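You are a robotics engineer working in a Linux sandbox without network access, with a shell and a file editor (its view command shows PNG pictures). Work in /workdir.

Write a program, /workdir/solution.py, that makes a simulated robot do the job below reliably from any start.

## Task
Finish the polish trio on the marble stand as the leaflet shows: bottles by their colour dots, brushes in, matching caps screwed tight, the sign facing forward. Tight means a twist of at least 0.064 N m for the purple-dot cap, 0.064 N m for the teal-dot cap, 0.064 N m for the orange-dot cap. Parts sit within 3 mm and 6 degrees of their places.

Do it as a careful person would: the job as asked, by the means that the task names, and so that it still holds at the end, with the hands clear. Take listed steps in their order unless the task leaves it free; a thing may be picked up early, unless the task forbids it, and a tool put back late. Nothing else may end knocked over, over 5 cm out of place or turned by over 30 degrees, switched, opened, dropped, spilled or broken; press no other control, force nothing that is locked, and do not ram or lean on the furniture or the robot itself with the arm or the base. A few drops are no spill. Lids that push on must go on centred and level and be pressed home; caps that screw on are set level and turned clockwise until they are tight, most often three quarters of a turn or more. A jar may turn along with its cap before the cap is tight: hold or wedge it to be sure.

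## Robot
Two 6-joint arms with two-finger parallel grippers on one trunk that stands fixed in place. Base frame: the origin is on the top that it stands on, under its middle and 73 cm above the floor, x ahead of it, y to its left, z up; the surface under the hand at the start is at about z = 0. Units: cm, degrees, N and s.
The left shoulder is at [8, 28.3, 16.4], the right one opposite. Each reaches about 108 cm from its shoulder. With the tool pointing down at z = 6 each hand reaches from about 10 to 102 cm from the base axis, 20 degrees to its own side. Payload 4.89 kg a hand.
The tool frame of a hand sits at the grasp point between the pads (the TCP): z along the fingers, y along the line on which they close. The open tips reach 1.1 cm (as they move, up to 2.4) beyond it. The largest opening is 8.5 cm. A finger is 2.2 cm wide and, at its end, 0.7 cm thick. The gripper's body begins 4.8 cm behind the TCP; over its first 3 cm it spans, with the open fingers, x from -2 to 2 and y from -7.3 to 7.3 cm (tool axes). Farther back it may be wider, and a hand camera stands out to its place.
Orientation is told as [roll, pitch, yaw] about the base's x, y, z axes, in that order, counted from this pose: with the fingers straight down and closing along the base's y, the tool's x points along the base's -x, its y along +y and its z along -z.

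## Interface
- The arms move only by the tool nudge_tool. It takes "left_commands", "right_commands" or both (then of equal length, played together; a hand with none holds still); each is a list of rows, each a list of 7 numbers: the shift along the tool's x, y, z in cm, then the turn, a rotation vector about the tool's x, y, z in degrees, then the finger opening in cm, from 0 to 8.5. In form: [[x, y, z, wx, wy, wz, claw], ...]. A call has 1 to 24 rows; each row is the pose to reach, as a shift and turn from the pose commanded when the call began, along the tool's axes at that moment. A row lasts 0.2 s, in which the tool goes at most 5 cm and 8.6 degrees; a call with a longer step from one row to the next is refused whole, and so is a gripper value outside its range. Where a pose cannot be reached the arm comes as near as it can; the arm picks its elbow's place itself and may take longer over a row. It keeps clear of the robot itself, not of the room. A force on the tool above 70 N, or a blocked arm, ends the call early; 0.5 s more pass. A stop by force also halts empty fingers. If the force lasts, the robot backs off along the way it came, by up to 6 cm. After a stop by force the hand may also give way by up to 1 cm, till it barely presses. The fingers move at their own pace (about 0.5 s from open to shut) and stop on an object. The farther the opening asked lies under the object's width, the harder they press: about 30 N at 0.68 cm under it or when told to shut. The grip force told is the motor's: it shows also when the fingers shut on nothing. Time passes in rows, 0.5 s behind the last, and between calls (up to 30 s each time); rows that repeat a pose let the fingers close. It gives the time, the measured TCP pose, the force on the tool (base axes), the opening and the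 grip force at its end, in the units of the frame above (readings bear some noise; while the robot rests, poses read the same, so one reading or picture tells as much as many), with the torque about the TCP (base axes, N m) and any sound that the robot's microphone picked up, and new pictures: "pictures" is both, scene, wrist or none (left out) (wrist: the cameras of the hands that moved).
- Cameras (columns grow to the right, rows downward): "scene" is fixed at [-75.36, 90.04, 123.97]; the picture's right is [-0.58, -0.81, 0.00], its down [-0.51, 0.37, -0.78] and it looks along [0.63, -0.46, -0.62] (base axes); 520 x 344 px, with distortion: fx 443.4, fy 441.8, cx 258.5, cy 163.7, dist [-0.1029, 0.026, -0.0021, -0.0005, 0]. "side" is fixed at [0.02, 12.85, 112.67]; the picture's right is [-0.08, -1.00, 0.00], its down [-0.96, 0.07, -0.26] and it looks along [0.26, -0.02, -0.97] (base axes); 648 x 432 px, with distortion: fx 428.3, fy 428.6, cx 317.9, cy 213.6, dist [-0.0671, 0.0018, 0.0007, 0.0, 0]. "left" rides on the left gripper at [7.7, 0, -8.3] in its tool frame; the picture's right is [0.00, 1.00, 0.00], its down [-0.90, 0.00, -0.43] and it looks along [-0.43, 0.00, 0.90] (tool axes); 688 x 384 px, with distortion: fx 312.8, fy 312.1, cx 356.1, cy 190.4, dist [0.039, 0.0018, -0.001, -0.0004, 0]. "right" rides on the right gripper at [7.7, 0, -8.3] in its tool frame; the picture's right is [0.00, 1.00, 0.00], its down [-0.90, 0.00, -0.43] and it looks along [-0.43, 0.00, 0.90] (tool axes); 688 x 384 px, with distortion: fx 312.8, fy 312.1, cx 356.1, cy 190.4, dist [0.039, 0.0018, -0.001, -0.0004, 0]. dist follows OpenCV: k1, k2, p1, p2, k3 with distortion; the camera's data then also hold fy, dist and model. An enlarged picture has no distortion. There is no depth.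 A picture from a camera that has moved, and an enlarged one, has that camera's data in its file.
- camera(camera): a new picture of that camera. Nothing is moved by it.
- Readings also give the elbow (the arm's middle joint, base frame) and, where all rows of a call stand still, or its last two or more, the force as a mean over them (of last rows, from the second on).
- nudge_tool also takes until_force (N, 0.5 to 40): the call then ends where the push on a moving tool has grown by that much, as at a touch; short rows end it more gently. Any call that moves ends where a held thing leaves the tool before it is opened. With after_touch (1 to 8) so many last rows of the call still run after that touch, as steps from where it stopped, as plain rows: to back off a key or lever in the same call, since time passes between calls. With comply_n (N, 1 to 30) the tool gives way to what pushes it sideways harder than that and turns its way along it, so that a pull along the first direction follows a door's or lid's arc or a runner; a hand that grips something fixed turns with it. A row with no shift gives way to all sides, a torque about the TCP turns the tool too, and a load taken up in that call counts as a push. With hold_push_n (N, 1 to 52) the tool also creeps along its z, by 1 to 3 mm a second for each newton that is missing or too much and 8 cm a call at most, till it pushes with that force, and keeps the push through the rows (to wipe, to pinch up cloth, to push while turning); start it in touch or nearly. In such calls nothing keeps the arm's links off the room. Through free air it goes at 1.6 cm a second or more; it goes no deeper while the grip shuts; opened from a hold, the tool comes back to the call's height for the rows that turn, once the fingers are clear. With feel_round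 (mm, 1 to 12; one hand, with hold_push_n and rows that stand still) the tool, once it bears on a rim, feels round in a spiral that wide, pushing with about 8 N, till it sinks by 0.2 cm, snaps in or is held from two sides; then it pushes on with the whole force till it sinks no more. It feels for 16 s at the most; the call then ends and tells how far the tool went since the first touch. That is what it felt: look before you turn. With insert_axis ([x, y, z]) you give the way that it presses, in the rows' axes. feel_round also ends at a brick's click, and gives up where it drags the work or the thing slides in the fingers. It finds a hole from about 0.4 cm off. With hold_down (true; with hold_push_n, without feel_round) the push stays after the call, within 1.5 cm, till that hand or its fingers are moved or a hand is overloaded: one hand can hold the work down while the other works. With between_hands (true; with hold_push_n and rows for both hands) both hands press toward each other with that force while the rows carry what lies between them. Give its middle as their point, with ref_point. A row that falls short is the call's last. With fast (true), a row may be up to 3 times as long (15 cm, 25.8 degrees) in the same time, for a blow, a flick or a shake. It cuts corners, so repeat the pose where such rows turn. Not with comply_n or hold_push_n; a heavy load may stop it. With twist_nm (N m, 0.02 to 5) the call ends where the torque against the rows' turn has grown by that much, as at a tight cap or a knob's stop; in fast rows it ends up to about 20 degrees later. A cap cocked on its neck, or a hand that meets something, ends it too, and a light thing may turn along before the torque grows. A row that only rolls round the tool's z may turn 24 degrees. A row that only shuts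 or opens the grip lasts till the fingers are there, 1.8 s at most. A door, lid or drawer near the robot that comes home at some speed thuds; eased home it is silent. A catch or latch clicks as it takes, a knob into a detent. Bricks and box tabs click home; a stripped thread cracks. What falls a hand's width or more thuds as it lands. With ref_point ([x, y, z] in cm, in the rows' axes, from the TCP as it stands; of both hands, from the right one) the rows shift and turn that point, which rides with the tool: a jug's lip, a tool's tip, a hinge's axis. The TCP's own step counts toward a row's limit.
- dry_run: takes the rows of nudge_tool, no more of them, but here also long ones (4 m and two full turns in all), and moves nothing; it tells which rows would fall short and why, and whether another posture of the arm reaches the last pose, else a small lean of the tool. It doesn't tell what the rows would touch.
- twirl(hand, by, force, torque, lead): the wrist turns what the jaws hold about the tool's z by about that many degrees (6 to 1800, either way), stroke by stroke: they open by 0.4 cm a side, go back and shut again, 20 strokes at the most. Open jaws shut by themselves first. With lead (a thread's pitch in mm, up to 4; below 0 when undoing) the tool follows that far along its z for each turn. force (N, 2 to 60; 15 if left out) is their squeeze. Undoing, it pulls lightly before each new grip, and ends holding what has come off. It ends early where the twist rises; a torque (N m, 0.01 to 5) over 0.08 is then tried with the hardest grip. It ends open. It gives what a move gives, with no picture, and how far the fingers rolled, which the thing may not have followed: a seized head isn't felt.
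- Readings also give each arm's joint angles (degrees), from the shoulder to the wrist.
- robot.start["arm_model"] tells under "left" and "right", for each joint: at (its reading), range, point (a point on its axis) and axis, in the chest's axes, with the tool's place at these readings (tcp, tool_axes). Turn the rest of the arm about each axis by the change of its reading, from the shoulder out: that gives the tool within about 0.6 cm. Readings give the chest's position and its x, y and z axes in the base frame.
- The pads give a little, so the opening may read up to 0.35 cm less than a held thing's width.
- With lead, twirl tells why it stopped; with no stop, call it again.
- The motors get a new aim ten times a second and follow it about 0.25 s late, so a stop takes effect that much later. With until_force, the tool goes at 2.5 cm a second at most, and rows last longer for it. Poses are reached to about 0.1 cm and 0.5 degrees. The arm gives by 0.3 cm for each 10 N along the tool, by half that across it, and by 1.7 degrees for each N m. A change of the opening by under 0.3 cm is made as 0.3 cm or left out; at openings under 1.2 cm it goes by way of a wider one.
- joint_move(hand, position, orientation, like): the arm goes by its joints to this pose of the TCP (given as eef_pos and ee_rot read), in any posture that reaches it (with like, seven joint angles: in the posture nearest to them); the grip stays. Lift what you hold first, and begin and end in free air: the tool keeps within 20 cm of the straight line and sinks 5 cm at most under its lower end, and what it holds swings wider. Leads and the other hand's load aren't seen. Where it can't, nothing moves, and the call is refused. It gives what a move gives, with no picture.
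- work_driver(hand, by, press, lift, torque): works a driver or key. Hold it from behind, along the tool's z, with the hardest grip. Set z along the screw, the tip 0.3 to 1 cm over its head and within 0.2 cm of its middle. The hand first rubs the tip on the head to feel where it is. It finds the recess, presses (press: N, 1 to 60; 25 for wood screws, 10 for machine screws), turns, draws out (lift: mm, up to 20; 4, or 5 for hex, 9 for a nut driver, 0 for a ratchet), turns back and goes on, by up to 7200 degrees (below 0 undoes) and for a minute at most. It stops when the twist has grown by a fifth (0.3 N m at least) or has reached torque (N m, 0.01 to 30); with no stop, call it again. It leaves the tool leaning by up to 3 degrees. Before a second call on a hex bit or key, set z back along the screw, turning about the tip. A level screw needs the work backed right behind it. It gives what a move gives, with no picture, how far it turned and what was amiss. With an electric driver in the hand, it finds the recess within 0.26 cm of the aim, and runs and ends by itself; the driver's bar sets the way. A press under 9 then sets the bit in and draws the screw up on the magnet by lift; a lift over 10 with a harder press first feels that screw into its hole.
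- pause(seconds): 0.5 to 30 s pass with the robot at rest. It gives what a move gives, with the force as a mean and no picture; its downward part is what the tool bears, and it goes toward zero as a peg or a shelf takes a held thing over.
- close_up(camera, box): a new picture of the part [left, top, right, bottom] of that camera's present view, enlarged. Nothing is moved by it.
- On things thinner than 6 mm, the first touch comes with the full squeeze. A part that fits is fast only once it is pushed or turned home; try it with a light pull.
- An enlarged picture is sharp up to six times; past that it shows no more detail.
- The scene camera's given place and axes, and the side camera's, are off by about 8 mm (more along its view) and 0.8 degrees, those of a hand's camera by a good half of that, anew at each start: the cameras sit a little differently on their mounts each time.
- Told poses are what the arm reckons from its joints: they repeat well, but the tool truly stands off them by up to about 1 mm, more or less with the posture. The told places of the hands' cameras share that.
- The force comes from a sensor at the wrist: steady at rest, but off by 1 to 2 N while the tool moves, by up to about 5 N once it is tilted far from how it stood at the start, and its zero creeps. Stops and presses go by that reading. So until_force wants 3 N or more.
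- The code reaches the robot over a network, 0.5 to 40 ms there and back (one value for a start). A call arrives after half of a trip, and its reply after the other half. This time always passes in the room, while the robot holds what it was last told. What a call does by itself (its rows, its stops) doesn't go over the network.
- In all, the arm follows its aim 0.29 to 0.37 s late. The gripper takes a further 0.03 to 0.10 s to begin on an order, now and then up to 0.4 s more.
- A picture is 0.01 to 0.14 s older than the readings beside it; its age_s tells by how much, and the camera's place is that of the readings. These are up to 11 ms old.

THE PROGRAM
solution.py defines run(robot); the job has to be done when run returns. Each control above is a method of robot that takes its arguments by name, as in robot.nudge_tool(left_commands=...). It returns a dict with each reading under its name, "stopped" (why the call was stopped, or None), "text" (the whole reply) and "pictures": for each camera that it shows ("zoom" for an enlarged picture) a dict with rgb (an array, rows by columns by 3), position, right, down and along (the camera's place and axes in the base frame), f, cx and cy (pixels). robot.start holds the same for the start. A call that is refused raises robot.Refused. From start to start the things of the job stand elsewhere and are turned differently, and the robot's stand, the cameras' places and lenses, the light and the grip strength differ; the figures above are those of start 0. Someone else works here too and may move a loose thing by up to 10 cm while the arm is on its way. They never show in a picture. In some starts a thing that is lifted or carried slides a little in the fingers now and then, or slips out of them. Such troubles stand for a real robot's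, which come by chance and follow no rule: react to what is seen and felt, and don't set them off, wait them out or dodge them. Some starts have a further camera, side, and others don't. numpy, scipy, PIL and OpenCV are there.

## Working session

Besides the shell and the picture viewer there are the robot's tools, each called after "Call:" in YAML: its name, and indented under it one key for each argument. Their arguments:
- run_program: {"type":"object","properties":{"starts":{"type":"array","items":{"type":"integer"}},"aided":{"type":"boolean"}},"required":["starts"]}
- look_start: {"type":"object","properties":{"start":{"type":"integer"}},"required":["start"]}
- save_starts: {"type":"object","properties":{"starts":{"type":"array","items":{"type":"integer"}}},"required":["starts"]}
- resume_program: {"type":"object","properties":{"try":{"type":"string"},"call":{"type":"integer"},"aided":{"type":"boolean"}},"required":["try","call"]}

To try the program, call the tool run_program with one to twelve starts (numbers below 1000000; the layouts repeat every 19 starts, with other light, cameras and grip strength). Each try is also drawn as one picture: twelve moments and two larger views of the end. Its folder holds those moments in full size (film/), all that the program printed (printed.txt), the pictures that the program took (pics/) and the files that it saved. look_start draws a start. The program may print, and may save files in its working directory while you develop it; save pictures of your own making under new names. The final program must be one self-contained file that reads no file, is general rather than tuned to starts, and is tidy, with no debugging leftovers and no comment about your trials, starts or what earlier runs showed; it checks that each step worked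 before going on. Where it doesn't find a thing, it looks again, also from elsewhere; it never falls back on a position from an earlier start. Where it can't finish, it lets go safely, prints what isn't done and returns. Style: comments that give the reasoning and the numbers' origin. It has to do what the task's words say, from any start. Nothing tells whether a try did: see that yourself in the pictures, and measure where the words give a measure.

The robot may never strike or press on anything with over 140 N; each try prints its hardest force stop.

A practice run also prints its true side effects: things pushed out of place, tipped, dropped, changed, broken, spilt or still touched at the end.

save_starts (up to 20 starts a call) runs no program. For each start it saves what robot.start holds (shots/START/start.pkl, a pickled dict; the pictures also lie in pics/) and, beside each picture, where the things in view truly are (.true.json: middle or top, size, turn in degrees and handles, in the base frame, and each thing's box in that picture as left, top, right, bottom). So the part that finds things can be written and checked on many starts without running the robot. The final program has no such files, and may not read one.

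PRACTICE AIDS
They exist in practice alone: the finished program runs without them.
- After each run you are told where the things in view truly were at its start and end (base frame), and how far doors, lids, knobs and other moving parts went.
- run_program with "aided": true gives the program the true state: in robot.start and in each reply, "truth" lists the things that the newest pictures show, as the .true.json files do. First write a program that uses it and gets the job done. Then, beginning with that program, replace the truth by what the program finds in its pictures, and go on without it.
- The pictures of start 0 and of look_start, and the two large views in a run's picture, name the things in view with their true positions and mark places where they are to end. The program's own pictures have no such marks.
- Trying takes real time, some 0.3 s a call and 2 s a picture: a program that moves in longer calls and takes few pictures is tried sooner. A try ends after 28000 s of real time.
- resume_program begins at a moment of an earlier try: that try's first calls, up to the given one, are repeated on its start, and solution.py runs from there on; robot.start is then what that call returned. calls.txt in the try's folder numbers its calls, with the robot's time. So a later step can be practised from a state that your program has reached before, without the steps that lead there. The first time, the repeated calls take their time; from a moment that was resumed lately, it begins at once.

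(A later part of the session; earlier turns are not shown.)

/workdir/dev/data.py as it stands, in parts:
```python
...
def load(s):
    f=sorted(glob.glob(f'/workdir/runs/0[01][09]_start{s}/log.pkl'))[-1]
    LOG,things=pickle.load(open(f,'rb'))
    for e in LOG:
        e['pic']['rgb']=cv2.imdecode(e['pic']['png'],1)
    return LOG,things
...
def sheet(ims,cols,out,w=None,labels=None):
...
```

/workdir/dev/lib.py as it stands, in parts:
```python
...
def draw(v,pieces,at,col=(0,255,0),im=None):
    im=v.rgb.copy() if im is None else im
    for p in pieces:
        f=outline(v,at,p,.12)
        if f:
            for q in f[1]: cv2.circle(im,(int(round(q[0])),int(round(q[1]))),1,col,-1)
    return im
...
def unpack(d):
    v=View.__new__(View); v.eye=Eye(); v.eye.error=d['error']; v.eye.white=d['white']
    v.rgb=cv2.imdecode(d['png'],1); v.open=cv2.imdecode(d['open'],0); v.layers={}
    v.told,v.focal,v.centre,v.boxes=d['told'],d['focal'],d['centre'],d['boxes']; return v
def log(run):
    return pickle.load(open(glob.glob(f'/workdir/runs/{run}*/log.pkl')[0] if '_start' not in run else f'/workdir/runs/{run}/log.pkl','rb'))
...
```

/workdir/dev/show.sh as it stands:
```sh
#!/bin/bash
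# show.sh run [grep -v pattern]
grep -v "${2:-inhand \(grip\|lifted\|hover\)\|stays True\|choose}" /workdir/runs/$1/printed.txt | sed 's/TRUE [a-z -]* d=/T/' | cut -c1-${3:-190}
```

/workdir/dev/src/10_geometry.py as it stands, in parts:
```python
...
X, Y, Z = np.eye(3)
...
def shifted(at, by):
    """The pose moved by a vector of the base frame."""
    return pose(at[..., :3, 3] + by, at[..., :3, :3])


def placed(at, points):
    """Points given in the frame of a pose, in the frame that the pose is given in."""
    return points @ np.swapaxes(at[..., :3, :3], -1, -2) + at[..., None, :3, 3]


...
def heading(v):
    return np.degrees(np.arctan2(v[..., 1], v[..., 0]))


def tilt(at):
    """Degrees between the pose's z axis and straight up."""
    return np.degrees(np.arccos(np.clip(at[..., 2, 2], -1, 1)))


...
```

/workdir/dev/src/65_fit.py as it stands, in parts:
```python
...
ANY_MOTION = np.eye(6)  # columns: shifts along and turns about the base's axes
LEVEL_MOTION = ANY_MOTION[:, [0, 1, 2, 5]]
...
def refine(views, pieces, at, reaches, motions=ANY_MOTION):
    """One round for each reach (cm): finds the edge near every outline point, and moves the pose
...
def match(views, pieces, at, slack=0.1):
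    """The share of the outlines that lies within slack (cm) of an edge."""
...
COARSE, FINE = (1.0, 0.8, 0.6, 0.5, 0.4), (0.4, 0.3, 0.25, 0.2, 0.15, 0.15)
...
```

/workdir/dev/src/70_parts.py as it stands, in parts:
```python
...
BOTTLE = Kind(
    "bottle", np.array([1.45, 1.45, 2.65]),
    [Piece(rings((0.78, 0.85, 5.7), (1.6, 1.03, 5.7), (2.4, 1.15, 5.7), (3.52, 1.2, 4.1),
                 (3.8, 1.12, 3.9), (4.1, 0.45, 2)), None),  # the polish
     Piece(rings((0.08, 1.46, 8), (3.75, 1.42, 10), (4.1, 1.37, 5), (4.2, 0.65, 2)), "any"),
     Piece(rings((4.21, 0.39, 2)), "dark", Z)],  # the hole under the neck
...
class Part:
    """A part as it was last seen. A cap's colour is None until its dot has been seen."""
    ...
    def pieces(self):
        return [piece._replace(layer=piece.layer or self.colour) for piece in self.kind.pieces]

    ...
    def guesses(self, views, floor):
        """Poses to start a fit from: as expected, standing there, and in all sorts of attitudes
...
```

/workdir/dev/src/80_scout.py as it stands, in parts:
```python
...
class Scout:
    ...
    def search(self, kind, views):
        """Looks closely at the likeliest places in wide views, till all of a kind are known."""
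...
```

```bash
cd /workdir && dev/show.sh 016_start13 | head -120; ls shots | head -30
```

```text
[21 37s] survey 8
[54 97s] stand ['orange', 'teal', 'purple'] {'right': (array([31.1 , -4.99,  0.19]), np.float64(0.05)), 'left': (array([31.06, -5.02, -0.1 ]), np.float64(0.35))}
[60 110s]    fit purple bottle n=3 q=0.96 mid=[27.13  9.48  3.2 ] tilt=0 yaw=15.1 0.9s T[-0.03  0.02  0.1 ] yaw 105.0 tilt 0
[68 130s]    fit teal bottle n=3 q=0.55 mid=[22.73 29.97  1.99] tilt=92 yaw=-77.6 0.8s T[ 7.07 -3.07 -0.49] yaw -26.0 tilt 90
[74 141s]    fit teal bottle n=3 q=0.95 mid=[29.78 26.84  1.57] tilt=90 yaw=-10.0 0.8s T[ 0.02  0.06 -0.07] yaw -26.0 tilt 90
[80 150s]    fit orange bottle n=3 q=0.52 mid=[29.78 30.73  1.82] tilt=122 yaw=-39.4 0.8s T[ 0.02 -3.83 -0.32] yaw -26.0 tilt 90
[86 160s]    fit orange bottle n=3 q=0.98 mid=[16.75 14.4   1.59] tilt=91 yaw=-82.8 0.8s T[-0.05  0.   -0.09] yaw 53.0 tilt 90
[86 160s] searched bottle ['purple bottle', 'teal bottle', 'orange bottle']
[92 172s]    fit purple cap n=3 q=0.92 mid=[ 34.55 -20.62   1.68] tilt=90 yaw=167.5 0.6s T[-0.05  0.02 -0.08] yaw 169.0 tilt 90
[100 192s]    fit teal cap n=3 q=0.88 mid=[ 15.12 -25.95   0.92] tilt=91 yaw=-127.9 0.6s T[-0.02  0.05  0.08] yaw 52.0 tilt 90
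[106 204s]    fit orange cap n=3 q=0.99 mid=[ 30.24 -26.33   1.53] tilt=90 yaw=134.3 0.6s T[-0.04  0.03  0.07] yaw -46.0 tilt 90
[106 204s] searched cap ['purple cap', 'teal cap', 'orange cap']
[106 204s] MOVE purple bottle -> seat left score=4.46 lean 0/0 open 4.9 grasp [-0.2   0.    4.33] target [30.02  0.57  1.3 ]
[125 238s]    inhand down w=2.95 f=34.0 dtool=[ 0.06  0.   -0.09] tilt exp 0 T[-0.06  0.    0.09] yaw 91.0 tilt 1
[125 238s]    lowered short=0.05 force=[0.3, 0.3, 0.7]
[133 252s]    fit purple bottle n=3 q=0.99 mid=[30.08  0.58  3.98] tilt=0 yaw=1.3 0.8s T[0.02 0.02 0.12] yaw 91.0 tilt 0
[139 266s]    fit teal bottle n=3 q=0.86 mid=[29.75 26.81  1.44] tilt=90 yaw=129.4 0.8s T[0.05 0.09 0.06] yaw -26.0 tilt 90
[139 266s] MOVE teal bottle -> stand up left score=3.34 lean 30/60 open 4.9 grasp [-1.67  0.    3.07] target [18. -6.  0.]
[158 301s]    inhand down w=2.95 f=33.5 dtool=[ 0.03  0.01 -0.04] tilt exp 0 T[ 0.01 -0.01  0.04] yaw 29.0 tilt 1
[158 301s]    lowered short=0.00 force=[-1.1, 2.1, 1.1]
[166 317s]    fit teal bottle n=3 q=0.94 mid=[18.01 -6.09  2.6 ] tilt=0 yaw=119.1 0.8s T[-0.01  0.09  0.1 ] yaw 29.0 tilt 0
[166 317s] MOVE teal bottle -> seat left score=4.39 lean 0/0 open 4.9 grasp [0.   0.2  4.33] target [30.06 -5.03  1.3 ]
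[185 352s]    inhand down w=2.92 f=34.1 dtool=[ 0.04 -0.05 -0.08] tilt exp 0 T[-0.04 -0.05  0.08] yaw 0.0 tilt 0
[185 352s]    lowered short=0.06 force=[0.6, 0.1, 0.0]
[193 366s]    fit teal bottle n=3 q=0.98 mid=[29.99 -5.    3.99] tilt=0 yaw=-179.5 0.8s T[ 0.01 -0.    0.11] yaw 0.0 tilt 0
[193 366s] MOVE orange bottle -> lay down right score=4.45 lean 1/0 open 4.9 grasp [-1.63  0.    2.1 ] target [ 20.29 -11.32   1.45]
[213 408s]    inhand down w=2.92 f=33.4 dtool=[ 0.08 -0.09  0.29] tilt exp 90 T[-0.11 -0.03 -0.29] yaw 60.0 tilt 91
[213 408s]    lowered short=0.34 force=[-0.3, -0.5, 0.4]
[221 420s]    fit orange bottle n=3 q=0.96 mid=[ 17.99 -10.01   1.59] tilt=89 yaw=131.1 0.8s T[-0.09  0.01 -0.09] yaw 60.0 tilt 90
[221 420s] MOVE orange bottle -> lay down right score=4.44 lean 1/0 open 4.9 grasp [-1.18  0.    2.1 ] target [ 20.29 -11.32   1.45]
[233 447s]    inhand down w=2.92 f=33.9 dtool=[ 0.07 -0.09  1.32] tilt exp 90 T[-0.1  -0.04 -1.32] yaw 60.0 tilt 91
[233 447s]    lowered short=1.37 force=[0.3, 0.1, 0.5]
[236 457s]    lowered short=1.19 force=[0.5, 0.1, 0.9]
Trying again: orange bottle: it came to rest 1.4 cm too high
[244 474s]    fit orange bottle n=3 q=0.96 mid=[17.98 -9.98  1.58] tilt=90 yaw=166.9 0.7s T[-0.08 -0.02 -0.08] yaw 60.0 tilt 90
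[244 474s] MOVE orange bottle -> lay down right score=4.46 lean 0/0 open 4.9 grasp [-1.18  0.    2.1 ] target [ 20.29 -11.32   1.45]
[263 507s]    inhand down w=2.92 f=34.0 dtool=[ 0.13 -0.05  0.08] tilt exp 90 T[-0.13  0.02 -0.08] yaw 60.0 tilt 90
[263 507s]    lowered short=0.13 force=[0.4, 0.2, 1.1]
[271 520s]    fit orange bottle n=3 q=0.96 mid=[ 18.   -10.02   1.58] tilt=90 yaw=-144.1 0.8s T[-0.1   0.02 -0.08] yaw 60.0 tilt 90
[271 520s] MOVE orange bottle -> lay down right score=4.56 lean 1/0 open 4.9 grasp [-1.63  0.    2.1 ] target [ 19.32 -12.29   1.45]
[288 558s]    inhand down w=2.92 f=34.2 dtool=[-0.03  0.07  0.5 ] tilt exp 90 T[-0.08 -0.01 -0.5 ] yaw 30.0 tilt 93
[288 558s]    lowered short=0.55 force=[0.0, 0.1, 0.7]
[295 572s]    lowered short=0.42 force=[-0.3, -0.3, 0.7]
Trying again: orange bottle: it came to rest 0.5 cm too high
[303 590s]    fit orange bottle n=3 q=0.98 mid=[ 18.05 -10.08   1.56] tilt=90 yaw=42.6 0.8s T[-0.05 -0.02 -0.06] yaw 60.0 tilt 90
[303 590s] MOVE orange bottle -> lay down right score=4.52 lean 7/8 open 4.9 grasp [-1.47  0.    1.91] target [ 20.29 -11.32   1.45]
[322 623s]    inhand down w=2.92 f=33.5 dtool=[ 0.01 -0.    0.03] tilt exp 90 T[-0.01  0.   -0.03] yaw 60.0 tilt 90
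[322 623s]    lowered short=0.08 force=[-0.2, 0.5, 0.8]
[330 635s]    fit orange bottle n=3 q=0.98 mid=[ 18.05 -10.06   1.6 ] tilt=90 yaw=122.8 0.8s T[-0.05  0.06 -0.1 ] yaw 60.0 tilt 90
[330 635s] MOVE orange bottle -> lay down right score=4.46 lean 8/8 open 4.9 grasp [-1.47  0.    1.91] target [ 20.29 -11.32   1.45]
[349 671s]    inhand down w=2.92 f=33.8 dtool=[ 0.06 -0.12  0.05] tilt exp 90 T[-0.12 -0.07 -0.04] yaw 60.0 tilt 90
[349 671s]    lowered short=0.09 force=[-0.1, 0.2, 0.7]
[357 683s]    fit orange bottle n=3 q=0.98 mid=[ 18.   -10.1    1.62] tilt=90 yaw=-128.9 0.8s T[-0.    0.   -0.12] yaw 60.0 tilt 90
[357 683s] MOVE orange bottle -> lay down right score=4.44 lean 8/8 open 4.9 grasp [-1.47  0.    1.91] target [ 20.29 -11.32   1.45]
[372 713s]    inhand down w=2.84 f=29.1 dtool=[-0.9  -0.1   1.71] tilt exp 90 T[ 0.53 -0.42 -1.81] yaw 58.0 tilt 74
[372 713s]    lowered short=2.46 force=[0.1, 0.3, 0.8]
[375 722s]    lowered short=2.23 force=[-0.6, 0.7, 0.0]
Trying again: orange bottle: it came to rest 2.5 cm too high
[385 753s]    fit orange bottle n=3 q=0.95 mid=[ 18.44 -10.49   1.39] tilt=90 yaw=-98.0 0.9s T[-0.04 -0.01  0.11] yaw 59.0 tilt 90
[385 753s] MOVE orange bottle -> lay down left score=5.20 lean 1/0 open 4.9 grasp [-1.63  0.    2.1 ] target [ 20.29 -11.32   1.45]
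[404 786s]    inhand down w=2.92 f=33.5 dtool=[-0.01 -0.   -0.06] tilt exp 90 T[ 0.01 -0.01  0.06] yaw 60.0 tilt 89
[404 786s]    lowered short=-0.01 force=[0.3, -0.7, 0.5]
[412 797s]    fit orange bottle n=3 q=0.95 mid=[ 18.03 -10.03   1.36] tilt=89 yaw=-142.0 0.8s T[-0.03  0.03  0.14] yaw 60.0 tilt 90
[412 797s] MOVE orange bottle -> lay down left score=4.72 lean 8/8 open 4.9 grasp [-1.62  0.    1.89] target [ 20.29 -11.32   1.45]
[431 834s]    inhand down w=2.95 f=33.9 dtool=[ 0.07 -0.04 -0.08] tilt exp 90 T[-0.08 -0.01  0.09] yaw 60.0 tilt 90
[431 834s]    lowered short=-0.04 force=[-0.1, -0.3, 0.1]
[439 846s]    fit orange bottle n=3 q=0.97 mid=[ 17.91 -10.14   1.41] tilt=91 yaw=-22.4 0.8s T[-0.01  0.04  0.09] yaw 60.0 tilt 90
[439 846s] MOVE orange bottle -> lay down left score=4.59 lean 22/23 open 4.9 grasp [-1.65  0.    1.42] target [19.32 -7.71  1.45]
[458 883s]    inhand down w=2.95 f=38.0 dtool=[-0.11  0.01 -0.04] tilt exp 90 T[-0.04 -0.08  0.08] yaw 150.0 tilt 90
[458 883s]    lowered short=-0.03 force=[0.8, -0.4, 0.2]
[466 896s]    fit orange bottle n=3 q=0.98 mid=[ 18.04 -10.11   1.43] tilt=89 yaw=-44.2 0.7s T[-0.04  0.01  0.07] yaw 150.0 tilt 90
[466 896s] MOVE orange bottle -> stand up left score=3.72 lean 37/52 open 4.9 grasp [-1.65  0.    3.12] target [ 20. -18.   0.]
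[485 936s]    inhand down w=3.01 f=37.6 dtool=[-0.05  0.02 -0.09] tilt exp 0 T[0.07 0.07 0.02] yaw 118.0 tilt 0
[485 936s]    lowered short=0.02 force=[0.2, 0.2, 0.5]
[493 951s]    fit orange bottle n=3 q=0.95 mid=[ 20.16 -18.07   2.56] tilt=0 yaw=-150.7 0.9s T[-0.06  0.07  0.14] yaw 118.0 tilt 0
[493 951s] MOVE orange bottle -> seat left score=4.54 lean 0/0 open 4.9 grasp [-0.   -0.2   4.33] target [ 30.09 -10.63   1.3 ]
[507 985s]    inhand down w=2.95 f=33.6 dtool=[ 0.04  0.01 -0.15] tilt exp 0 T[0.01 0.04 0.15] yaw 89.0 tilt 0
[507 985s]    lowered short=-0.01 force=[0.1, -0.4, 0.2]
[515 999s]    fit orange bottle n=3 q=1.00 mid=[ 30.1  -10.64   3.99] tilt=0 yaw=0.1 0.9s T[-0.    0.04  0.11] yaw 89.0 tilt 0
[522 1028s]    fit brush n=3 q=0.82 mid=[ 37.55 -28.9    4.42] tilt=0 yaw=0.0 0.5s T[-0.05  0.1  -0.02] yaw -91.0 tilt 0
[522 1028s] MOVE brush -> seat right score=4.79 lean 0/0 open 2.9 grasp [0.   0.   7.27] target [30.04 -4.97  2.59]
[540 1074s]    inhand down w=0.88 f=34.8 dtool=[0.06 0.01 0.04] tilt exp 0 T[-0.04  0.04 -0.04] yaw -46.0 tilt 0
[540 1074s]    lowered short=-0.20 force=[0.5, 0.1, 0.2]
[548 1086s]    fit brush n=3 q=0.85 mid=[30.01 -4.96  5.36] tilt=0 yaw=0.0 0.4s T[-0.01 -0.04 -0.06] yaw -46.0 tilt 0
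[554 1105s]    fit brush n=3 q=0.82 mid=[ 37.64 -24.66   4.48] tilt=0 yaw=0.0 0.5s T[-0.14  0.06 -0.08] yaw -91.0 tilt 0
[554 1105s] MOVE brush -> seat right score=4.82 lean 0/0 open 2.9 grasp [0.   0.   7.27] target [ 30.11 -10.61   2.59]
[573 1150s]    inhand down w=0.88 f=34.6 dtool=[ 0.13 -0.04  0.12] tilt exp 0 T[-0.13 -0.04 -0.12] yaw -91.0 tilt 0
[573 1150s]    lowered short=-0.12 force=[0.5, 0.5, 0.5]
[581 1162s]    fit brush n=3 q=0.85 mid=[ 30.07 -10.61   5.34] tilt=0 yaw=0.0 0.5s T[-0.07  0.01 -0.04] yaw -91.0 tilt 0
[587 1182s]    fit brush n=3 q=0.84 mid=[ 37.71 -20.46   4.45] tilt=0 yaw=0.0 0.5s T[-0.11  0.06 -0.05] yaw -91.0 tilt 0
[587 1182s] MOVE brush -> seat right score=4.81 lean 0/0 open 2.9 grasp [0.   0.   7.27] target [30.15  0.61  2.59]
[607 1229s]    inhand down w=0.88 f=34.6 dtool=[ 0.03 -0.05 -0.  ] tilt exp 0 T[-0.05 -0.03  0.  ] yaw -46.0 tilt 0
[607 1229s]    lowered short=-0.24 force=[0.0, -0.2, 1.3]
[615 1244s]    fit brush n=3 q=0.87 mid=[30.13  0.57  5.3 ] tilt=0 yaw=0.0 0.4s T[-0.03  0.03 -0.  ] yaw -46.0 tilt 0
[615 1244s] MOVE purple cap -> stand up right score=3.45 lean 30/60 open 4.0 grasp [-1.88  0.    3.17] target [18.  0.  0.]
[631 1290s]    inhand down w=1.96 f=32.9 dtool=[0.03 0.06 0.07] tilt exp 0 T[-0.06 -0.08 -0.01] yaw 83.0 tilt 1
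[631 1290s]    lowered short=0.08 force=[1.6, -0.8, -0.2]
[639 1306s]    fit purple cap n=3 q=0.83 mid=[17.94 -0.14  1.92] tilt=0 yaw=0.0 0.8s T[-0.04  0.04 -0.02] yaw 83.0 tilt 0
[639 1306s] MOVE purple cap -> seat right score=4.04 lean 0/0 open 4.0 grasp [0.   0.   4.89] target [30.15  0.61  6.19]
   [659] nudge_tool stopped: stopped in row 3 (right hand): it sank and bears again, or is held from two sides; the commanded pose is now the measured one
   [659] nudge_tool: the right tool went since the first touch: [-0.27, -0.18, -0.65] | head pan, tilt: [-7.5, 63.5] | stopped in row 3 (right hand): it sank and bears again, or is held from
[660 1348s]    inhand down w=1.96 f=29.2 dtool=[ 0.01 -0.06  0.09] tilt exp 0 T[-0.01 -0.06 -0.09] yaw 68.0 tilt 1
[660 1348s]    lowered short=-0.03 force=[0.5, 0.5, 1.6]
   [661] twirl: head pan, tilt: [-7.5, 63.5] | fingers rolled: 552.0 | strokes: 6 | stopped: the twist at the wrist rose to the torque asked for
[669 1408s]    fit purple cap n=3 q=0.85 mid=[30.1   0.59  7.7 ] tilt=0 yaw=0.0 0.8s T[-0.1   0.01 -0.2 ] yaw -119.0 tilt 1
[669 1408s] MOVE teal cap -> stand up left score=3.34 lean 38/52 open 4.0 grasp [-2.05  0.    3.67] target [18. -4.  0.]
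[690 1458s]    inhand down w=1.96 f=33.3 dtool=[-0.04 -0.04 -0.13] tilt exp 0 T[-0.04 -0.13  0.05] yaw -90.0 tilt 1
[690 1458s]    lowered short=0.03 force=[0.1, 1.3, 1.2]
[698 1474s]    fit teal cap n=3 q=0.86 mid=[17.95 -4.13  1.83] tilt=0 yaw=0.0 0.8s T[-0.05  0.03  0.07] yaw -90.0 tilt 0
[698 1474s] MOVE teal cap -> seat left score=4.01 lean 0/0 open 4.0 grasp [0.   0.   4.89] target [29.99 -5.    5.9 ]
[717 1508s]    inhand down w=1.96 f=25.1 dtool=[ 0.11 -0.02 -0.06] tilt exp 0 T[-0.11 -0.02  0.07] yaw -89.0 tilt 0
[717 1508s]    lowered short=0.10 force=[0.8, -0.4, 1.0]
   [718] twirl: head pan, tilt: [-7.5, 63.5] | fingers rolled: 506.0 | strokes: 5 | stopped: the twist at the wrist rose to the torque asked for
[726 1560s]    fit teal cap n=3 q=0.81 mid=[29.97 -5.07  7.5 ] tilt=0 yaw=0.0 0.8s T[0.03 0.07 0.  ] yaw 85.0 tilt 1
[726 1560s] MOVE orange cap -> stand up left score=2.58 lean 30/60 open 3.2 grasp [-1.95  0.    2.74] target [ 18. -10.   0.]
[730 1572s]    stays False off=0.18 q=0.20 T[-15.04 -15.87  -0.53] yaw 28.0 tilt 90
Trying again: orange cap: it is no longer where it was
[738 1598s]    fit orange cap n=3 q=0.08 mid=[ 27.39 -24.54  -1.  ] tilt=126 yaw=-132.4 0.4s T[ 2.61 19.54  8.5 ] yaw 85.0 tilt 1
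Trying again: orange cap: it is no longer where it was
[755 1625s] survey 8
0
1
10
11
12
13
14
15
16
17
18
2
3
4
5
6
7
8
9
```

View /workdir/runs/016_start13/film.png

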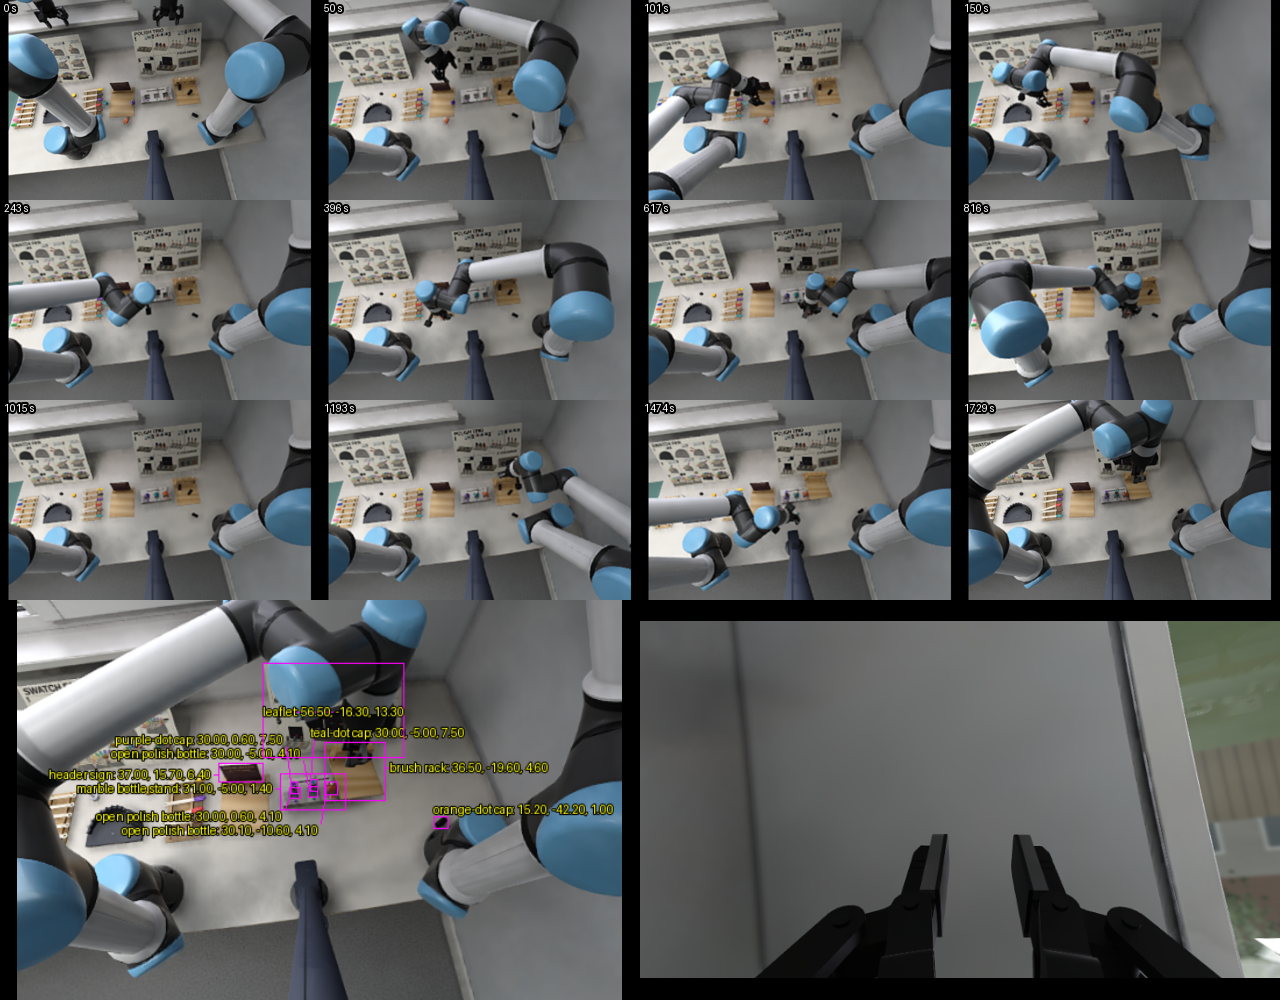

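```bash
cd /workdir && cat dev/data.py; python3 - <<'E'
import json,glob
for s in range(19):
    T={}
    for f in glob.glob(f'/workdir/shots/{s}/**/*.true.json',recursive=True):
        d=json.load(open(f))
        d=d if isinstance(d,list) else d.get('things',d)
        for t in d: T[t['name']]=t
    if s==13:
        for t in T.values(): print({k:v for k,v in t.items() if k not in('box',)})
E
```

```text
import pickle,glob,cv2,numpy as np
def load(s):
    f=sorted(glob.glob(f'/workdir/runs/0[01][09]_start{s}/log.pkl'))[-1]
    LOG,things=pickle.load(open(f,'rb'))
    for e in LOG:
        e['pic']['rgb']=cv2.imdecode(e['pic']['png'],1)
    return LOG,things
STARTS=[0,1,2,4,5,6,7,8,9,12,13,15,16,17]
def sheet(ims,cols,out,w=None,labels=None):
    if w: ims=[cv2.resize(i,(w,int(round(w*i.shape[0]/i.shape[1]))),interpolation=cv2.INTER_AREA) for i in ims]
    H=max(i.shape[0] for i in ims); W=max(i.shape[1] for i in ims)
    S=np.zeros((H*((len(ims)+cols-1)//cols),W*cols,3),np.uint8)
    for k,i in enumerate(ims):
        if i.ndim==2: i=np.dstack([i]*3)
        i=np.ascontiguousarray(i)
        if labels: cv2.putText(i,str(labels[k]),(3,13),0,.45,(255,255,0),1)
        S[k//cols*H:k//cols*H+i.shape[0],k%cols*W:k%cols*W+i.shape[1]]=i
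    cv2.imwrite(out,S[...,::-1])
{'name': 'open polish bottle', 'centre': [16.7, 14.4, 1.5], 'size': [2.9, 2.9, 5.3], 'yaw': 53.0, 'tilt': 90, 'foot_top_z': [0.0, 2.9]}
{'name': 'polish brush', 'centre': [37.5, -28.8, 4.4], 'size': [1.1, 1.1, 5.9], 'yaw': -91.0, 'tilt': 0, 'foot_top_z': [1.4, 7.3]}
{'name': 'header sign', 'centre': [37.0, 15.7, 6.4], 'size': [11.0, 0.3, 11.5], 'yaw': -95.0, 'tilt': 0, 'foot_top_z': [0.6, 12.1]}
{'name': 'purple-dot cap', 'centre': [34.5, -20.6, 1.6], 'size': [2.0, 2.0, 3.7], 'yaw': 169.0, 'tilt': 90, 'foot_top_z': [0.6, 2.6]}
{'name': 'teal-dot cap', 'centre': [15.1, -25.9, 1.0], 'size': [2.0, 2.0, 3.7], 'yaw': 52.0, 'tilt': 90, 'foot_top_z': [0.0, 2.0]}
{'name': 'orange-dot cap', 'centre': [30.2, -26.3, 1.6], 'size': [2.0, 2.0, 3.7], 'yaw': -46.0, 'tilt': 90, 'foot_top_z': [0.6, 2.6]}
{'name': 'leaflet', 'centre': [58.4, 56.5, 13.3], 'size': [42.0, 19.3, 26.5], 'yaw': -90.0, 'tilt': 0, 'foot_top_z': [0.0, 26.5]}
{'name': 'brush rack', 'centre': [32.5, -24.5, 2.9], 'size': [15.0, 20.0, 5.8], 'yaw': -91.0, 'tilt': 0, 'foot_top_z': [0.0, 5.8]}
{'name': 'swatch stick', 'centre': [39.9, 34.8, 1.8], 'size': [13.6, 1.7, 0.5], 'yaw': -89.0, 'tilt': 0, 'foot_top_z': [1.5, 2.0]}
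{'name': 'marble bottle stand', 'centre': [31.0, -5.0, 1.4], 'size': [19.0, 8.8, 2.8], 'yaw': -90.0, 'tilt': 0, 'foot_top_z': [0.0, 2.8]}
{'name': 'knurled knob', 'centre': [38.5, 47.5, 0.7], 'size': [2.6, 2.6, 1.4], 'yaw': -90.0, 'tilt': 0, 'foot_top_z': [0.0, 1.4]}
```

```bash
cd /workdir && grep "inhand\|MOVE" runs/016_start13/printed.txt | sed -n 16,56p | sed 's/TRUE.*yaw/yaw/' | cut -c1-130; for r in 016_start0 016_start1 016_start9 015_start2 015_start5; do echo $r; python3 - <<E
import re
import numpy as np
prev=None
for l in open('/workdir/runs/$r/printed.txt'):
    if 'MOVE' in l: mv=l[:70].strip()
    m=re.search(r'inhand (\w+) w=(\S+) f=(\S+) dtool=\[(.*?)\]',l)
    if m:
        d=np.array(m[4].split(),float)
        if m[1]=='grip': prev=d
        elif prev is not None and np.abs(d-prev).max()>.22: print(mv,m[1],(d-prev).round(2))
E
done
```

```text
[193 366s] MOVE orange bottle -> lay down right score=4.45 lean 1/0 open 4.9 grasp [-1.63  0.    2.1 ] target [ 20.29 -11.32   1.4
[203 392s]    inhand grip w=2.95 f=33.9 dtool=[ 0.01 -0.07  0.07] tilt exp 90 yaw 53.0 tilt 90
[205 396s]    inhand lifted w=2.95 f=34.2 dtool=[ 0.04 -0.05  0.07] tilt exp 91 yaw 53.0 tilt 90
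[207 398s]    inhand hover w=2.92 f=33.3 dtool=[ 0.05 -0.04  0.35] tilt exp 90 yaw 60.0 tilt 91
[213 408s]    inhand down w=2.92 f=33.4 dtool=[ 0.08 -0.09  0.29] tilt exp 90 yaw 60.0 tilt 91
[221 420s] MOVE orange bottle -> lay down right score=4.44 lean 1/0 open 4.9 grasp [-1.18  0.    2.1 ] target [ 20.29 -11.32   1.4
[227 437s]    inhand grip w=2.92 f=33.9 dtool=[ 0.04 -0.06  0.1 ] tilt exp 89 yaw 60.0 tilt 90
[229 440s]    inhand lifted w=2.92 f=33.9 dtool=[ 0.15 -0.05  1.37] tilt exp 89 yaw 60.0 tilt 90
[231 442s]    inhand hover w=2.92 f=34.6 dtool=[ 0.15 -0.04  1.4 ] tilt exp 90 yaw 60.0 tilt 91
[233 447s]    inhand down w=2.92 f=33.9 dtool=[ 0.07 -0.09  1.32] tilt exp 90 yaw 60.0 tilt 91
[244 474s] MOVE orange bottle -> lay down right score=4.46 lean 0/0 open 4.9 grasp [-1.18  0.    2.1 ] target [ 20.29 -11.32   1.4
[253 492s]    inhand grip w=2.92 f=34.3 dtool=[ 0.12 -0.11  0.1 ] tilt exp 90 yaw 61.0 tilt 90
[255 495s]    inhand lifted w=2.92 f=33.6 dtool=[ 0.05 -0.05  0.11] tilt exp 89 yaw 61.0 tilt 90
[257 497s]    inhand hover w=2.92 f=33.8 dtool=[ 0.1  -0.1   0.17] tilt exp 90 yaw 60.0 tilt 90
[263 507s]    inhand down w=2.92 f=34.0 dtool=[ 0.13 -0.05  0.08] tilt exp 90 yaw 60.0 tilt 90
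[271 520s] MOVE orange bottle -> lay down right score=4.56 lean 1/0 open 4.9 grasp [-1.63  0.    2.1 ] target [ 19.32 -12.29   1.4
[281 545s]    inhand grip w=2.95 f=33.1 dtool=[-0.08  0.05  0.04] tilt exp 89 yaw 60.0 tilt 90
[283 548s]    inhand lifted w=2.95 f=33.7 dtool=[-0.08 -0.01  0.03] tilt exp 90 yaw 60.0 tilt 90
[285 550s]    inhand hover w=2.95 f=33.5 dtool=[-0.09  0.02  0.15] tilt exp 90 yaw 30.0 tilt 91
[288 558s]    inhand down w=2.92 f=34.2 dtool=[-0.03  0.07  0.5 ] tilt exp 90 yaw 30.0 tilt 93
[303 590s] MOVE orange bottle -> lay down right score=4.52 lean 7/8 open 4.9 grasp [-1.47  0.    1.91] target [ 20.29 -11.32   1.4
[312 607s]    inhand grip w=2.92 f=33.4 dtool=[ 0.07 -0.07  0.04] tilt exp 90 yaw 61.0 tilt 90
[314 611s]    inhand lifted w=2.92 f=33.6 dtool=[-0.01 -0.    0.05] tilt exp 90 yaw 61.0 tilt 90
[316 612s]    inhand hover w=2.92 f=33.5 dtool=[ 0.03 -0.02  0.02] tilt exp 90 yaw 60.0 tilt 90
[322 623s]    inhand down w=2.92 f=33.5 dtool=[ 0.01 -0.    0.03] tilt exp 90 yaw 60.0 tilt 90
[330 635s] MOVE orange bottle -> lay down right score=4.46 lean 8/8 open 4.9 grasp [-1.47  0.    1.91] target [ 20.29 -11.32   1.4
[339 655s]    inhand grip w=2.95 f=33.7 dtool=[ 0.09 -0.06  0.05] tilt exp 90 yaw 59.0 tilt 90
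[341 659s]    inhand lifted w=2.95 f=34.0 dtool=[ 0.02 -0.01 -0.  ] tilt exp 90 yaw 60.0 tilt 90
[343 660s]    inhand hover w=2.92 f=33.6 dtool=[-0.   -0.03  0.12] tilt exp 90 yaw 60.0 tilt 91
[349 671s]    inhand down w=2.92 f=33.8 dtool=[ 0.06 -0.12  0.05] tilt exp 90 yaw 60.0 tilt 90
[357 683s] MOVE orange bottle -> lay down right score=4.44 lean 8/8 open 4.9 grasp [-1.47  0.    1.91] target [ 20.29 -11.32   1.4
[366 703s]    inhand grip w=2.92 f=34.1 dtool=[ 0.1  -0.1   0.13] tilt exp 90 yaw 60.0 tilt 90
[368 707s]    inhand lifted w=2.84 f=28.5 dtool=[-0.84 -0.03  1.71] tilt exp 90 yaw 58.0 tilt 73
[370 708s]    inhand hover w=2.84 f=28.1 dtool=[-0.89 -0.09  1.65] tilt exp 90 yaw 58.0 tilt 73
[372 713s]    inhand down w=2.84 f=29.1 dtool=[-0.9  -0.1   1.71] tilt exp 90 yaw 58.0 tilt 74
[385 753s] MOVE orange bottle -> lay down left score=5.20 lean 1/0 open 4.9 grasp [-1.63  0.    2.1 ] target [ 20.29 -11.32   1.45
[394 770s]    inhand grip w=2.95 f=33.9 dtool=[ 0.03 -0.04 -0.08] tilt exp 91 yaw 59.0 tilt 90
[396 773s]    inhand lifted w=2.95 f=33.3 dtool=[ 0.07 -0.08 -0.09] tilt exp 91 yaw 59.0 tilt 90
[398 775s]    inhand hover w=2.95 f=33.8 dtool=[ 0.07 -0.03 -0.11] tilt exp 90 yaw 60.0 tilt 89
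[404 786s]    inhand down w=2.92 f=33.5 dtool=[-0.01 -0.   -0.06] tilt exp 90 yaw 60.0 tilt 89
[412 797s] MOVE orange bottle -> lay down left score=4.72 lean 8/8 open 4.9 grasp [-1.62  0.    1.89] target [ 20.29 -11.32   1.45
016_start0
016_start1
016_start9
015_start2
015_start5
```

```bash
cd /workdir && cat > dev/t.py <<'E'
exec(open('/workdir/dev/lib.py').read())
L=log('016_start9')
F=[e for e in L if e['tag']=='fit' and e['colour']=='teal'][0]
V=[unpack(v) for v in F['views']]
p=Part(BOTTLE,'teal',F['guess'])
ims=[draw(v,p.pieces,F['at']) for v in V]
print(F['guess'][:3,3],F['floor'],F['true'])
G=p.guesses(V,F['floor'])
R=[refine(V,p.pieces[:1],at,COARSE) for at in G]
for g,r in sorted(zip(G,R),key=lambda x:-match(V,p.pieces,x[1],.15))[:10]:
    f=refine(V,p.pieces,r,FINE)
    print('%.0f %.0f'%(tilt(g),heading(g[:3,2])),'-> %.0f %.0f %.2f'%(tilt(r),heading(r[:3,2]),match(V,p.pieces,r,.15)),'-> %.0f %.0f %.2f %.2f'%(tilt(f),heading(f[:3,2]),match(V,p.pieces,f),match(V,p.pieces[:1],f)),placed(f,Z[None]*BOTTLE.half)[0])
sheet(ims,2,'/tmp/a.png',640)
E
python3 dev/t.py
```

```text
[31.25 27.25 -0.25] 0 {'name': 'open polish bottle', 'centre': [31.5, 27.4, 1.5], 'size': [2.9, 2.9, 5.3], 'yaw': -148.0, 'tilt': 90, 'foot_top_z': [0.0, 2.9]}
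90 0 -> 113 24 0.87 -> 114 22 0.78 0.75 [31.25 27.4   2.01]
45 0 -> 54 38 0.85 -> 58 37 0.75 0.72 [31.28 27.53  2.16]
90 -30 -> 114 19 0.85 -> 117 19 0.76 0.73 [31.19 27.39  2.13]
90 60 -> 108 46 0.83 -> 104 42 0.72 0.70 [31.26 27.41  1.98]
90 30 -> 107 46 0.82 -> 104 41 0.72 0.70 [31.28 27.42  1.98]
45 -150 -> 69 -156 0.82 -> 70 -157 0.71 0.74 [30.89 27.4   2.29]
90 -150 -> 86 -137 0.82 -> 84 -132 0.70 0.70 [31.11 27.1   2.15]
45 180 -> 68 -157 0.82 -> 71 -158 0.71 0.75 [30.89 27.39  2.28]
90 90 -> 112 51 0.81 -> 110 47 0.70 0.69 [31.28 27.34  2.08]
45 -120 -> 65 -151 0.81 -> 67 -156 0.72 0.73 [30.98 27.32  2.54]
```

View /tmp/a.png

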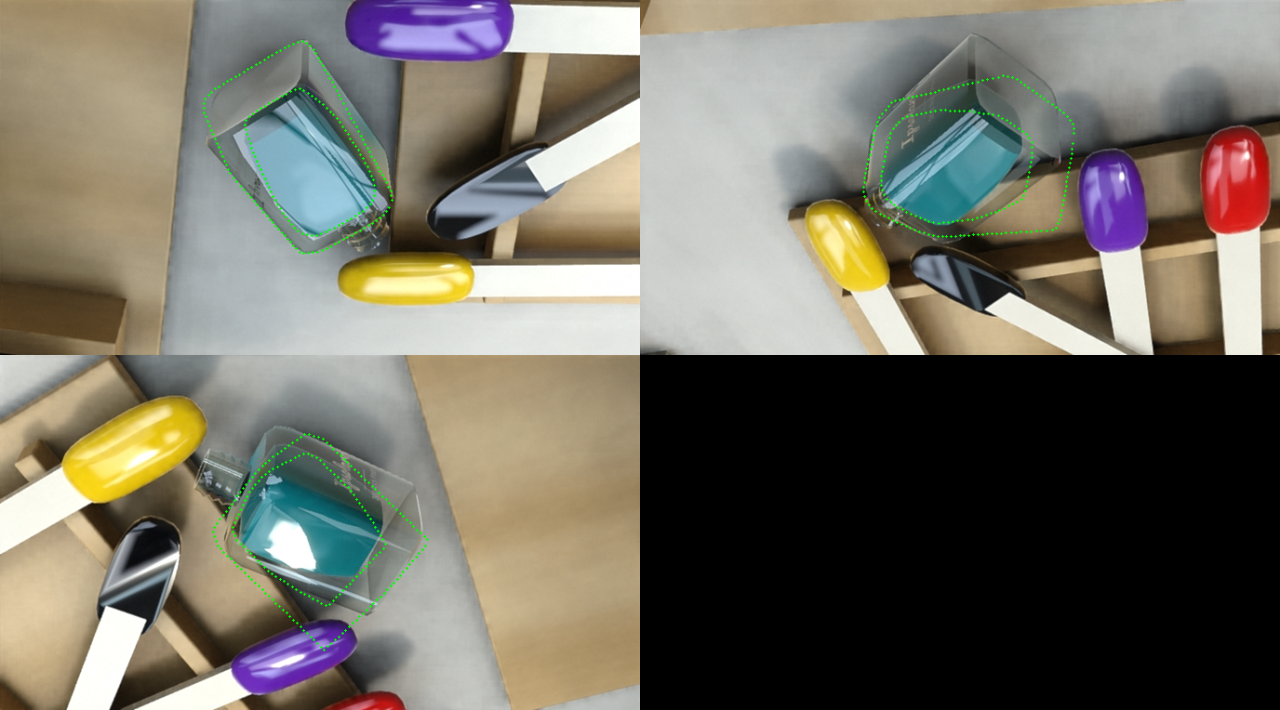

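```bash
cd /workdir && nproc && free -g | head -2 && cat > dev/t.py <<'E'
exec(open('/workdir/dev/lib.py').read())
L=log('016_start9')
F=[e for e in L if e['tag']=='fit' and e['colour']=='teal'][0]
V=[unpack(v) for v in F['views']]
p=Part(BOTTLE,'teal',F['guess'])
G=p.guesses(V,F['floor'])
G=[g for g in G if abs(tilt(g)-90)<1]
FLAT=ANY_MOTION[:,[0,1,5]]
for name,pieces,mot in (('p0 level',p.pieces[:1],LEVEL_MOTION),('p01 level',p.pieces[:2],LEVEL_MOTION),('p0 flat',p.pieces[:1],FLAT),('p01 flat',p.pieces[:2],FLAT),('p01 any',p.pieces[:2],ANY_MOTION)):
  print(name)
  R=[refine(V,pieces,shifted(at,Z*(1.45-at[2,3])) if 'flat' in name else at,COARSE,mot) for at in G]
  for g,r in sorted(zip(G,R),key=lambda x:-match(V,p.pieces,x[1],.15))[:3]:
    f=refine(V,p.pieces,r,FINE)
    print('%.0f %.0f'%(tilt(g),heading(g[:3,2])),'-> %.0f %.0f %.2f'%(tilt(r),heading(r[:3,2]),match(V,p.pieces,r,.15)),'-> %.0f %.0f %.2f %.2f'%(tilt(f),heading(f[:3,2]),match(V,p.pieces,f),match(V,p.pieces[:1],f)),placed(f,Z[None]*BOTTLE.half)[0])
E
python3 dev/t.py
```

```text
2
               total        used        free      shared  buff/cache   available
Mem:               3           0           3           0           0           3
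p0 level
90 0 -> 90 31 0.91 -> 89 34 0.83 0.71 [31.37 27.45  1.62]
90 30 -> 90 32 0.90 -> 89 34 0.83 0.71 [31.37 27.45  1.62]
90 60 -> 90 33 0.90 -> 89 34 0.83 0.71 [31.37 27.45  1.62]
p01 level
90 30 -> 90 34 0.89 -> 89 34 0.83 0.71 [31.37 27.45  1.62]
90 180 -> 90 -168 0.80 -> 86 -168 0.68 0.64 [30.95 27.42  2.  ]
90 -150 -> 90 -167 0.80 -> 86 -167 0.69 0.65 [30.92 27.45  1.94]
p0 flat
90 60 -> 90 39 0.86 -> 89 34 0.83 0.71 [31.37 27.45  1.62]
90 30 -> 90 29 0.84 -> 89 34 0.83 0.71 [31.37 27.45  1.62]
90 0 -> 90 27 0.83 -> 89 34 0.83 0.71 [31.37 27.45  1.62]
p01 flat
90 30 -> 90 33 0.83 -> 89 34 0.83 0.71 [31.37 27.45  1.62]
90 60 -> 90 36 0.82 -> 89 34 0.83 0.71 [31.37 27.45  1.62]
90 -150 -> 90 -151 0.81 -> 96 -147 0.72 0.57 [31.29 27.37  1.59]
p01 any
90 30 -> 92 33 0.89 -> 89 34 0.83 0.71 [31.37 27.45  1.62]
90 -150 -> 74 -156 0.83 -> 74 -154 0.69 0.67 [30.95 27.55  2.03]
90 0 -> 113 24 0.82 -> 113 23 0.71 0.65 [31.13 27.64  2.03]
```

```bash
cd /workdir && grep -n "twirl" runs/00*/solution.py | cut -c1-220 | sort -u -t: -k3 | head -20; grep -h -i "undo\|twirl" runs/00*/printed.txt | cut -c1-260 | head -20; grep -h "twirl" runs/00*/calls.txt | cut -c1-250 | head -20
```

```text
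runs/005_start0/solution.py:77:        b.last=robot.twirl(hand=h,by=180,force=20,torque=0.07,lead=2); b.show(h,'twirl'); print([l for l in b.last['text'].split('\n') if not l.startswith(('left','right_','chest','truth'))
runs/006_start0/solution.py:56:        b.last=robot.twirl(hand=h,by=180,force=20,torque=tq,lead=2); b.show(h,'twirl %s'%tq); print(extra())
twirl right [30.05, -4.98, 10.01] [-0.3, -0.3, 0.0] F [-0.3, 0.1, 0.2] T [-0.02, -0.05, -0.02] w 2.96 0.1 [39.6, 2.1, 0.0, 126.9, 129.1, 90.4, 39.6] None
twirl right [30.02, -4.99, 9.9] [-0.4, -0.3, -0.5] F [0.1, 0.2, -0.4] T [-0.04, 0.01, -0.01] w 2.96 0.1 [39.6, 2.3, 0.0, 126.8, 129.1, 90.5, 40.1] None
twirl right [30.06, -4.95, 9.8] [-0.7, -0.4, 0.4] F [-0.2, 0.4, -0.2] T [-0.07, -0.04, -0.03] w 2.96 0.0 [39.8, 2.6, 0.0, 126.7, 129.2, 90.8, 39.4] the twist at the wrist rose to the torque asked for
twirl right [30.08, -4.95, 9.81] [-0.5, -0.5, -9.9] F [-0.1, 0.6, 0.0] T [-0.1, -0.01, -0.02] w 3.08 0.1 [39.7, 2.6, 0.0, 126.7, 129.2, 90.7, 49.7] the twist at the wrist rose to the torque asked for
undo [(2.1, -0.02), (4.2, -0.01), (6.2, -0.03), (8.3, -0.03), (10.3, -0.02), (12.3, -0.05), (14.0, -0.08), (15.8, -0.14), (17.8, -0.12), (20.0, -0.1), (21.9, -0.1), (23.9, -0.11), (25.9, -0.09), (27.9, -0.07)]
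twirl 0.1 right [30.08, -4.95, 9.82] [-0.7, -0.4, -6.1] F [0.1, 1.1, -0.7] T [-0.18, 0.01, -0.02] w 2.96 0.1 [39.7, 2.6, 0.0, 126.6, 129.1, 90.8, 45.8] the twist at the wrist rose to the torque asked for
undo [(-4.1, -0.04), (-2.0, -0.03), (0.0, -0.01), (2.1, -0.04), (4.1, -0.02), (6.0, -0.04), (8.0, -0.1), (9.8, -0.11), (11.8, -0.09), (13.7, -0.12), (15.8, -0.12), (17.7, -0.11), (20.0, -0.09), (21.9, -0.09)]
twirl 0.15 right [30.1, -4.96, 9.82] [-0.6, -0.4, -14.6] F [-0.2, 1.3, 0.6] T [-0.19, -0.03, -0.02] w 3.04 0.1 [39.7, 2.6, 0.0, 126.6, 128.9, 90.6, 54.3] the twist at the wrist rose to the torque asked for
undo [(-12.5, -0.02), (-10.5, -0.02), (-8.3, -0.03), (-6.5, -0.02), (-4.6, -0.02), (-2.6, -0.03), (-0.7, -0.1), (1.4, -0.11), (3.2, -0.13), (5.3, -0.12), (7.2, -0.12), (9.4, -0.12), (11.3, -0.12), (13.3, -0.1)]
twirl 0.25 right [30.13, -4.98, 9.87] [-0.6, -0.5, -34.8] F [0.3, 0.7, -0.3] T [-0.11, 0.03, -0.01] w 3.04 0.0 [39.6, 2.7, 0.0, 126.4, 128.6, 90.7, 74.4] the twist at the wrist rose to the torque asked for
undo [(-32.7, -0.01), (-31.0, -0.01), (-29.0, -0.02), (-26.8, -0.02), (-24.8, -0.03), (-22.7, -0.04), (-20.8, -0.03), (-18.8, -0.08), (-16.9, -0.11), (-15.1, -0.11), (-13.2, -0.1), (-11.1, -0.13), (-9.2, -0.13), (-7.1, -0.11)]
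twirl 0.4 right [30.11, -4.96, 9.85] [-0.4, 0.4, 34.9] F [0.4, 0.9, -0.8] T [-0.14, 0.03, -0.03] w 2.96 0.1 [39.5, 2.6, 0.0, 126.5, 128.7, 90.3, 4.6] it turns too hard, or the strokes slip, at about 0.26 N m
undo [(37.1, -0.02), (39.2, -0.01), (40.9, -0.01), (42.9, 0.02), (45.0, -0.01), (47.0, -0.01), (49.0, -0.02), (51.1, -0.04), (53.0, -0.09), (54.9, -0.11), (56.7, -0.12), (58.7, -0.13), (61.0, -0.11), (62.9, -0.11)]
twirl 0.7 right [30.03, -4.98, 9.76] [-0.1, 0.3, 47.6] F [-0.2, -0.1, 0.7] T [0.0, -0.05, -0.01] w 2.96 0.1 [39.4, 2.5, 0.0, 126.8, 129.0, 90.2, -8.2] None
undo [(49.6, 0.0), (51.6, -0.01), (53.6, -0.01), (55.7, -0.03), (57.7, 0.0), (59.8, -0.04), (61.8, -0.02), (63.6, -0.01), (65.6, -0.08), (67.4, -0.1), (69.3, -0.11), (71.5, -0.14), (73.3, -0.11), (75.3, -0.11)]
77 105.3 s twirl
79 122.1 s twirl
81 145.6 s twirl
83 156.9 s twirl
77 105.3 s twirl
79 122.1 s twirl
81 145.6 s twirl
107 192.2 s twirl
133 239.1 s twirl
159 286.4 s twirl
185 348.6 s twirl
211 408.0 s twirl
```

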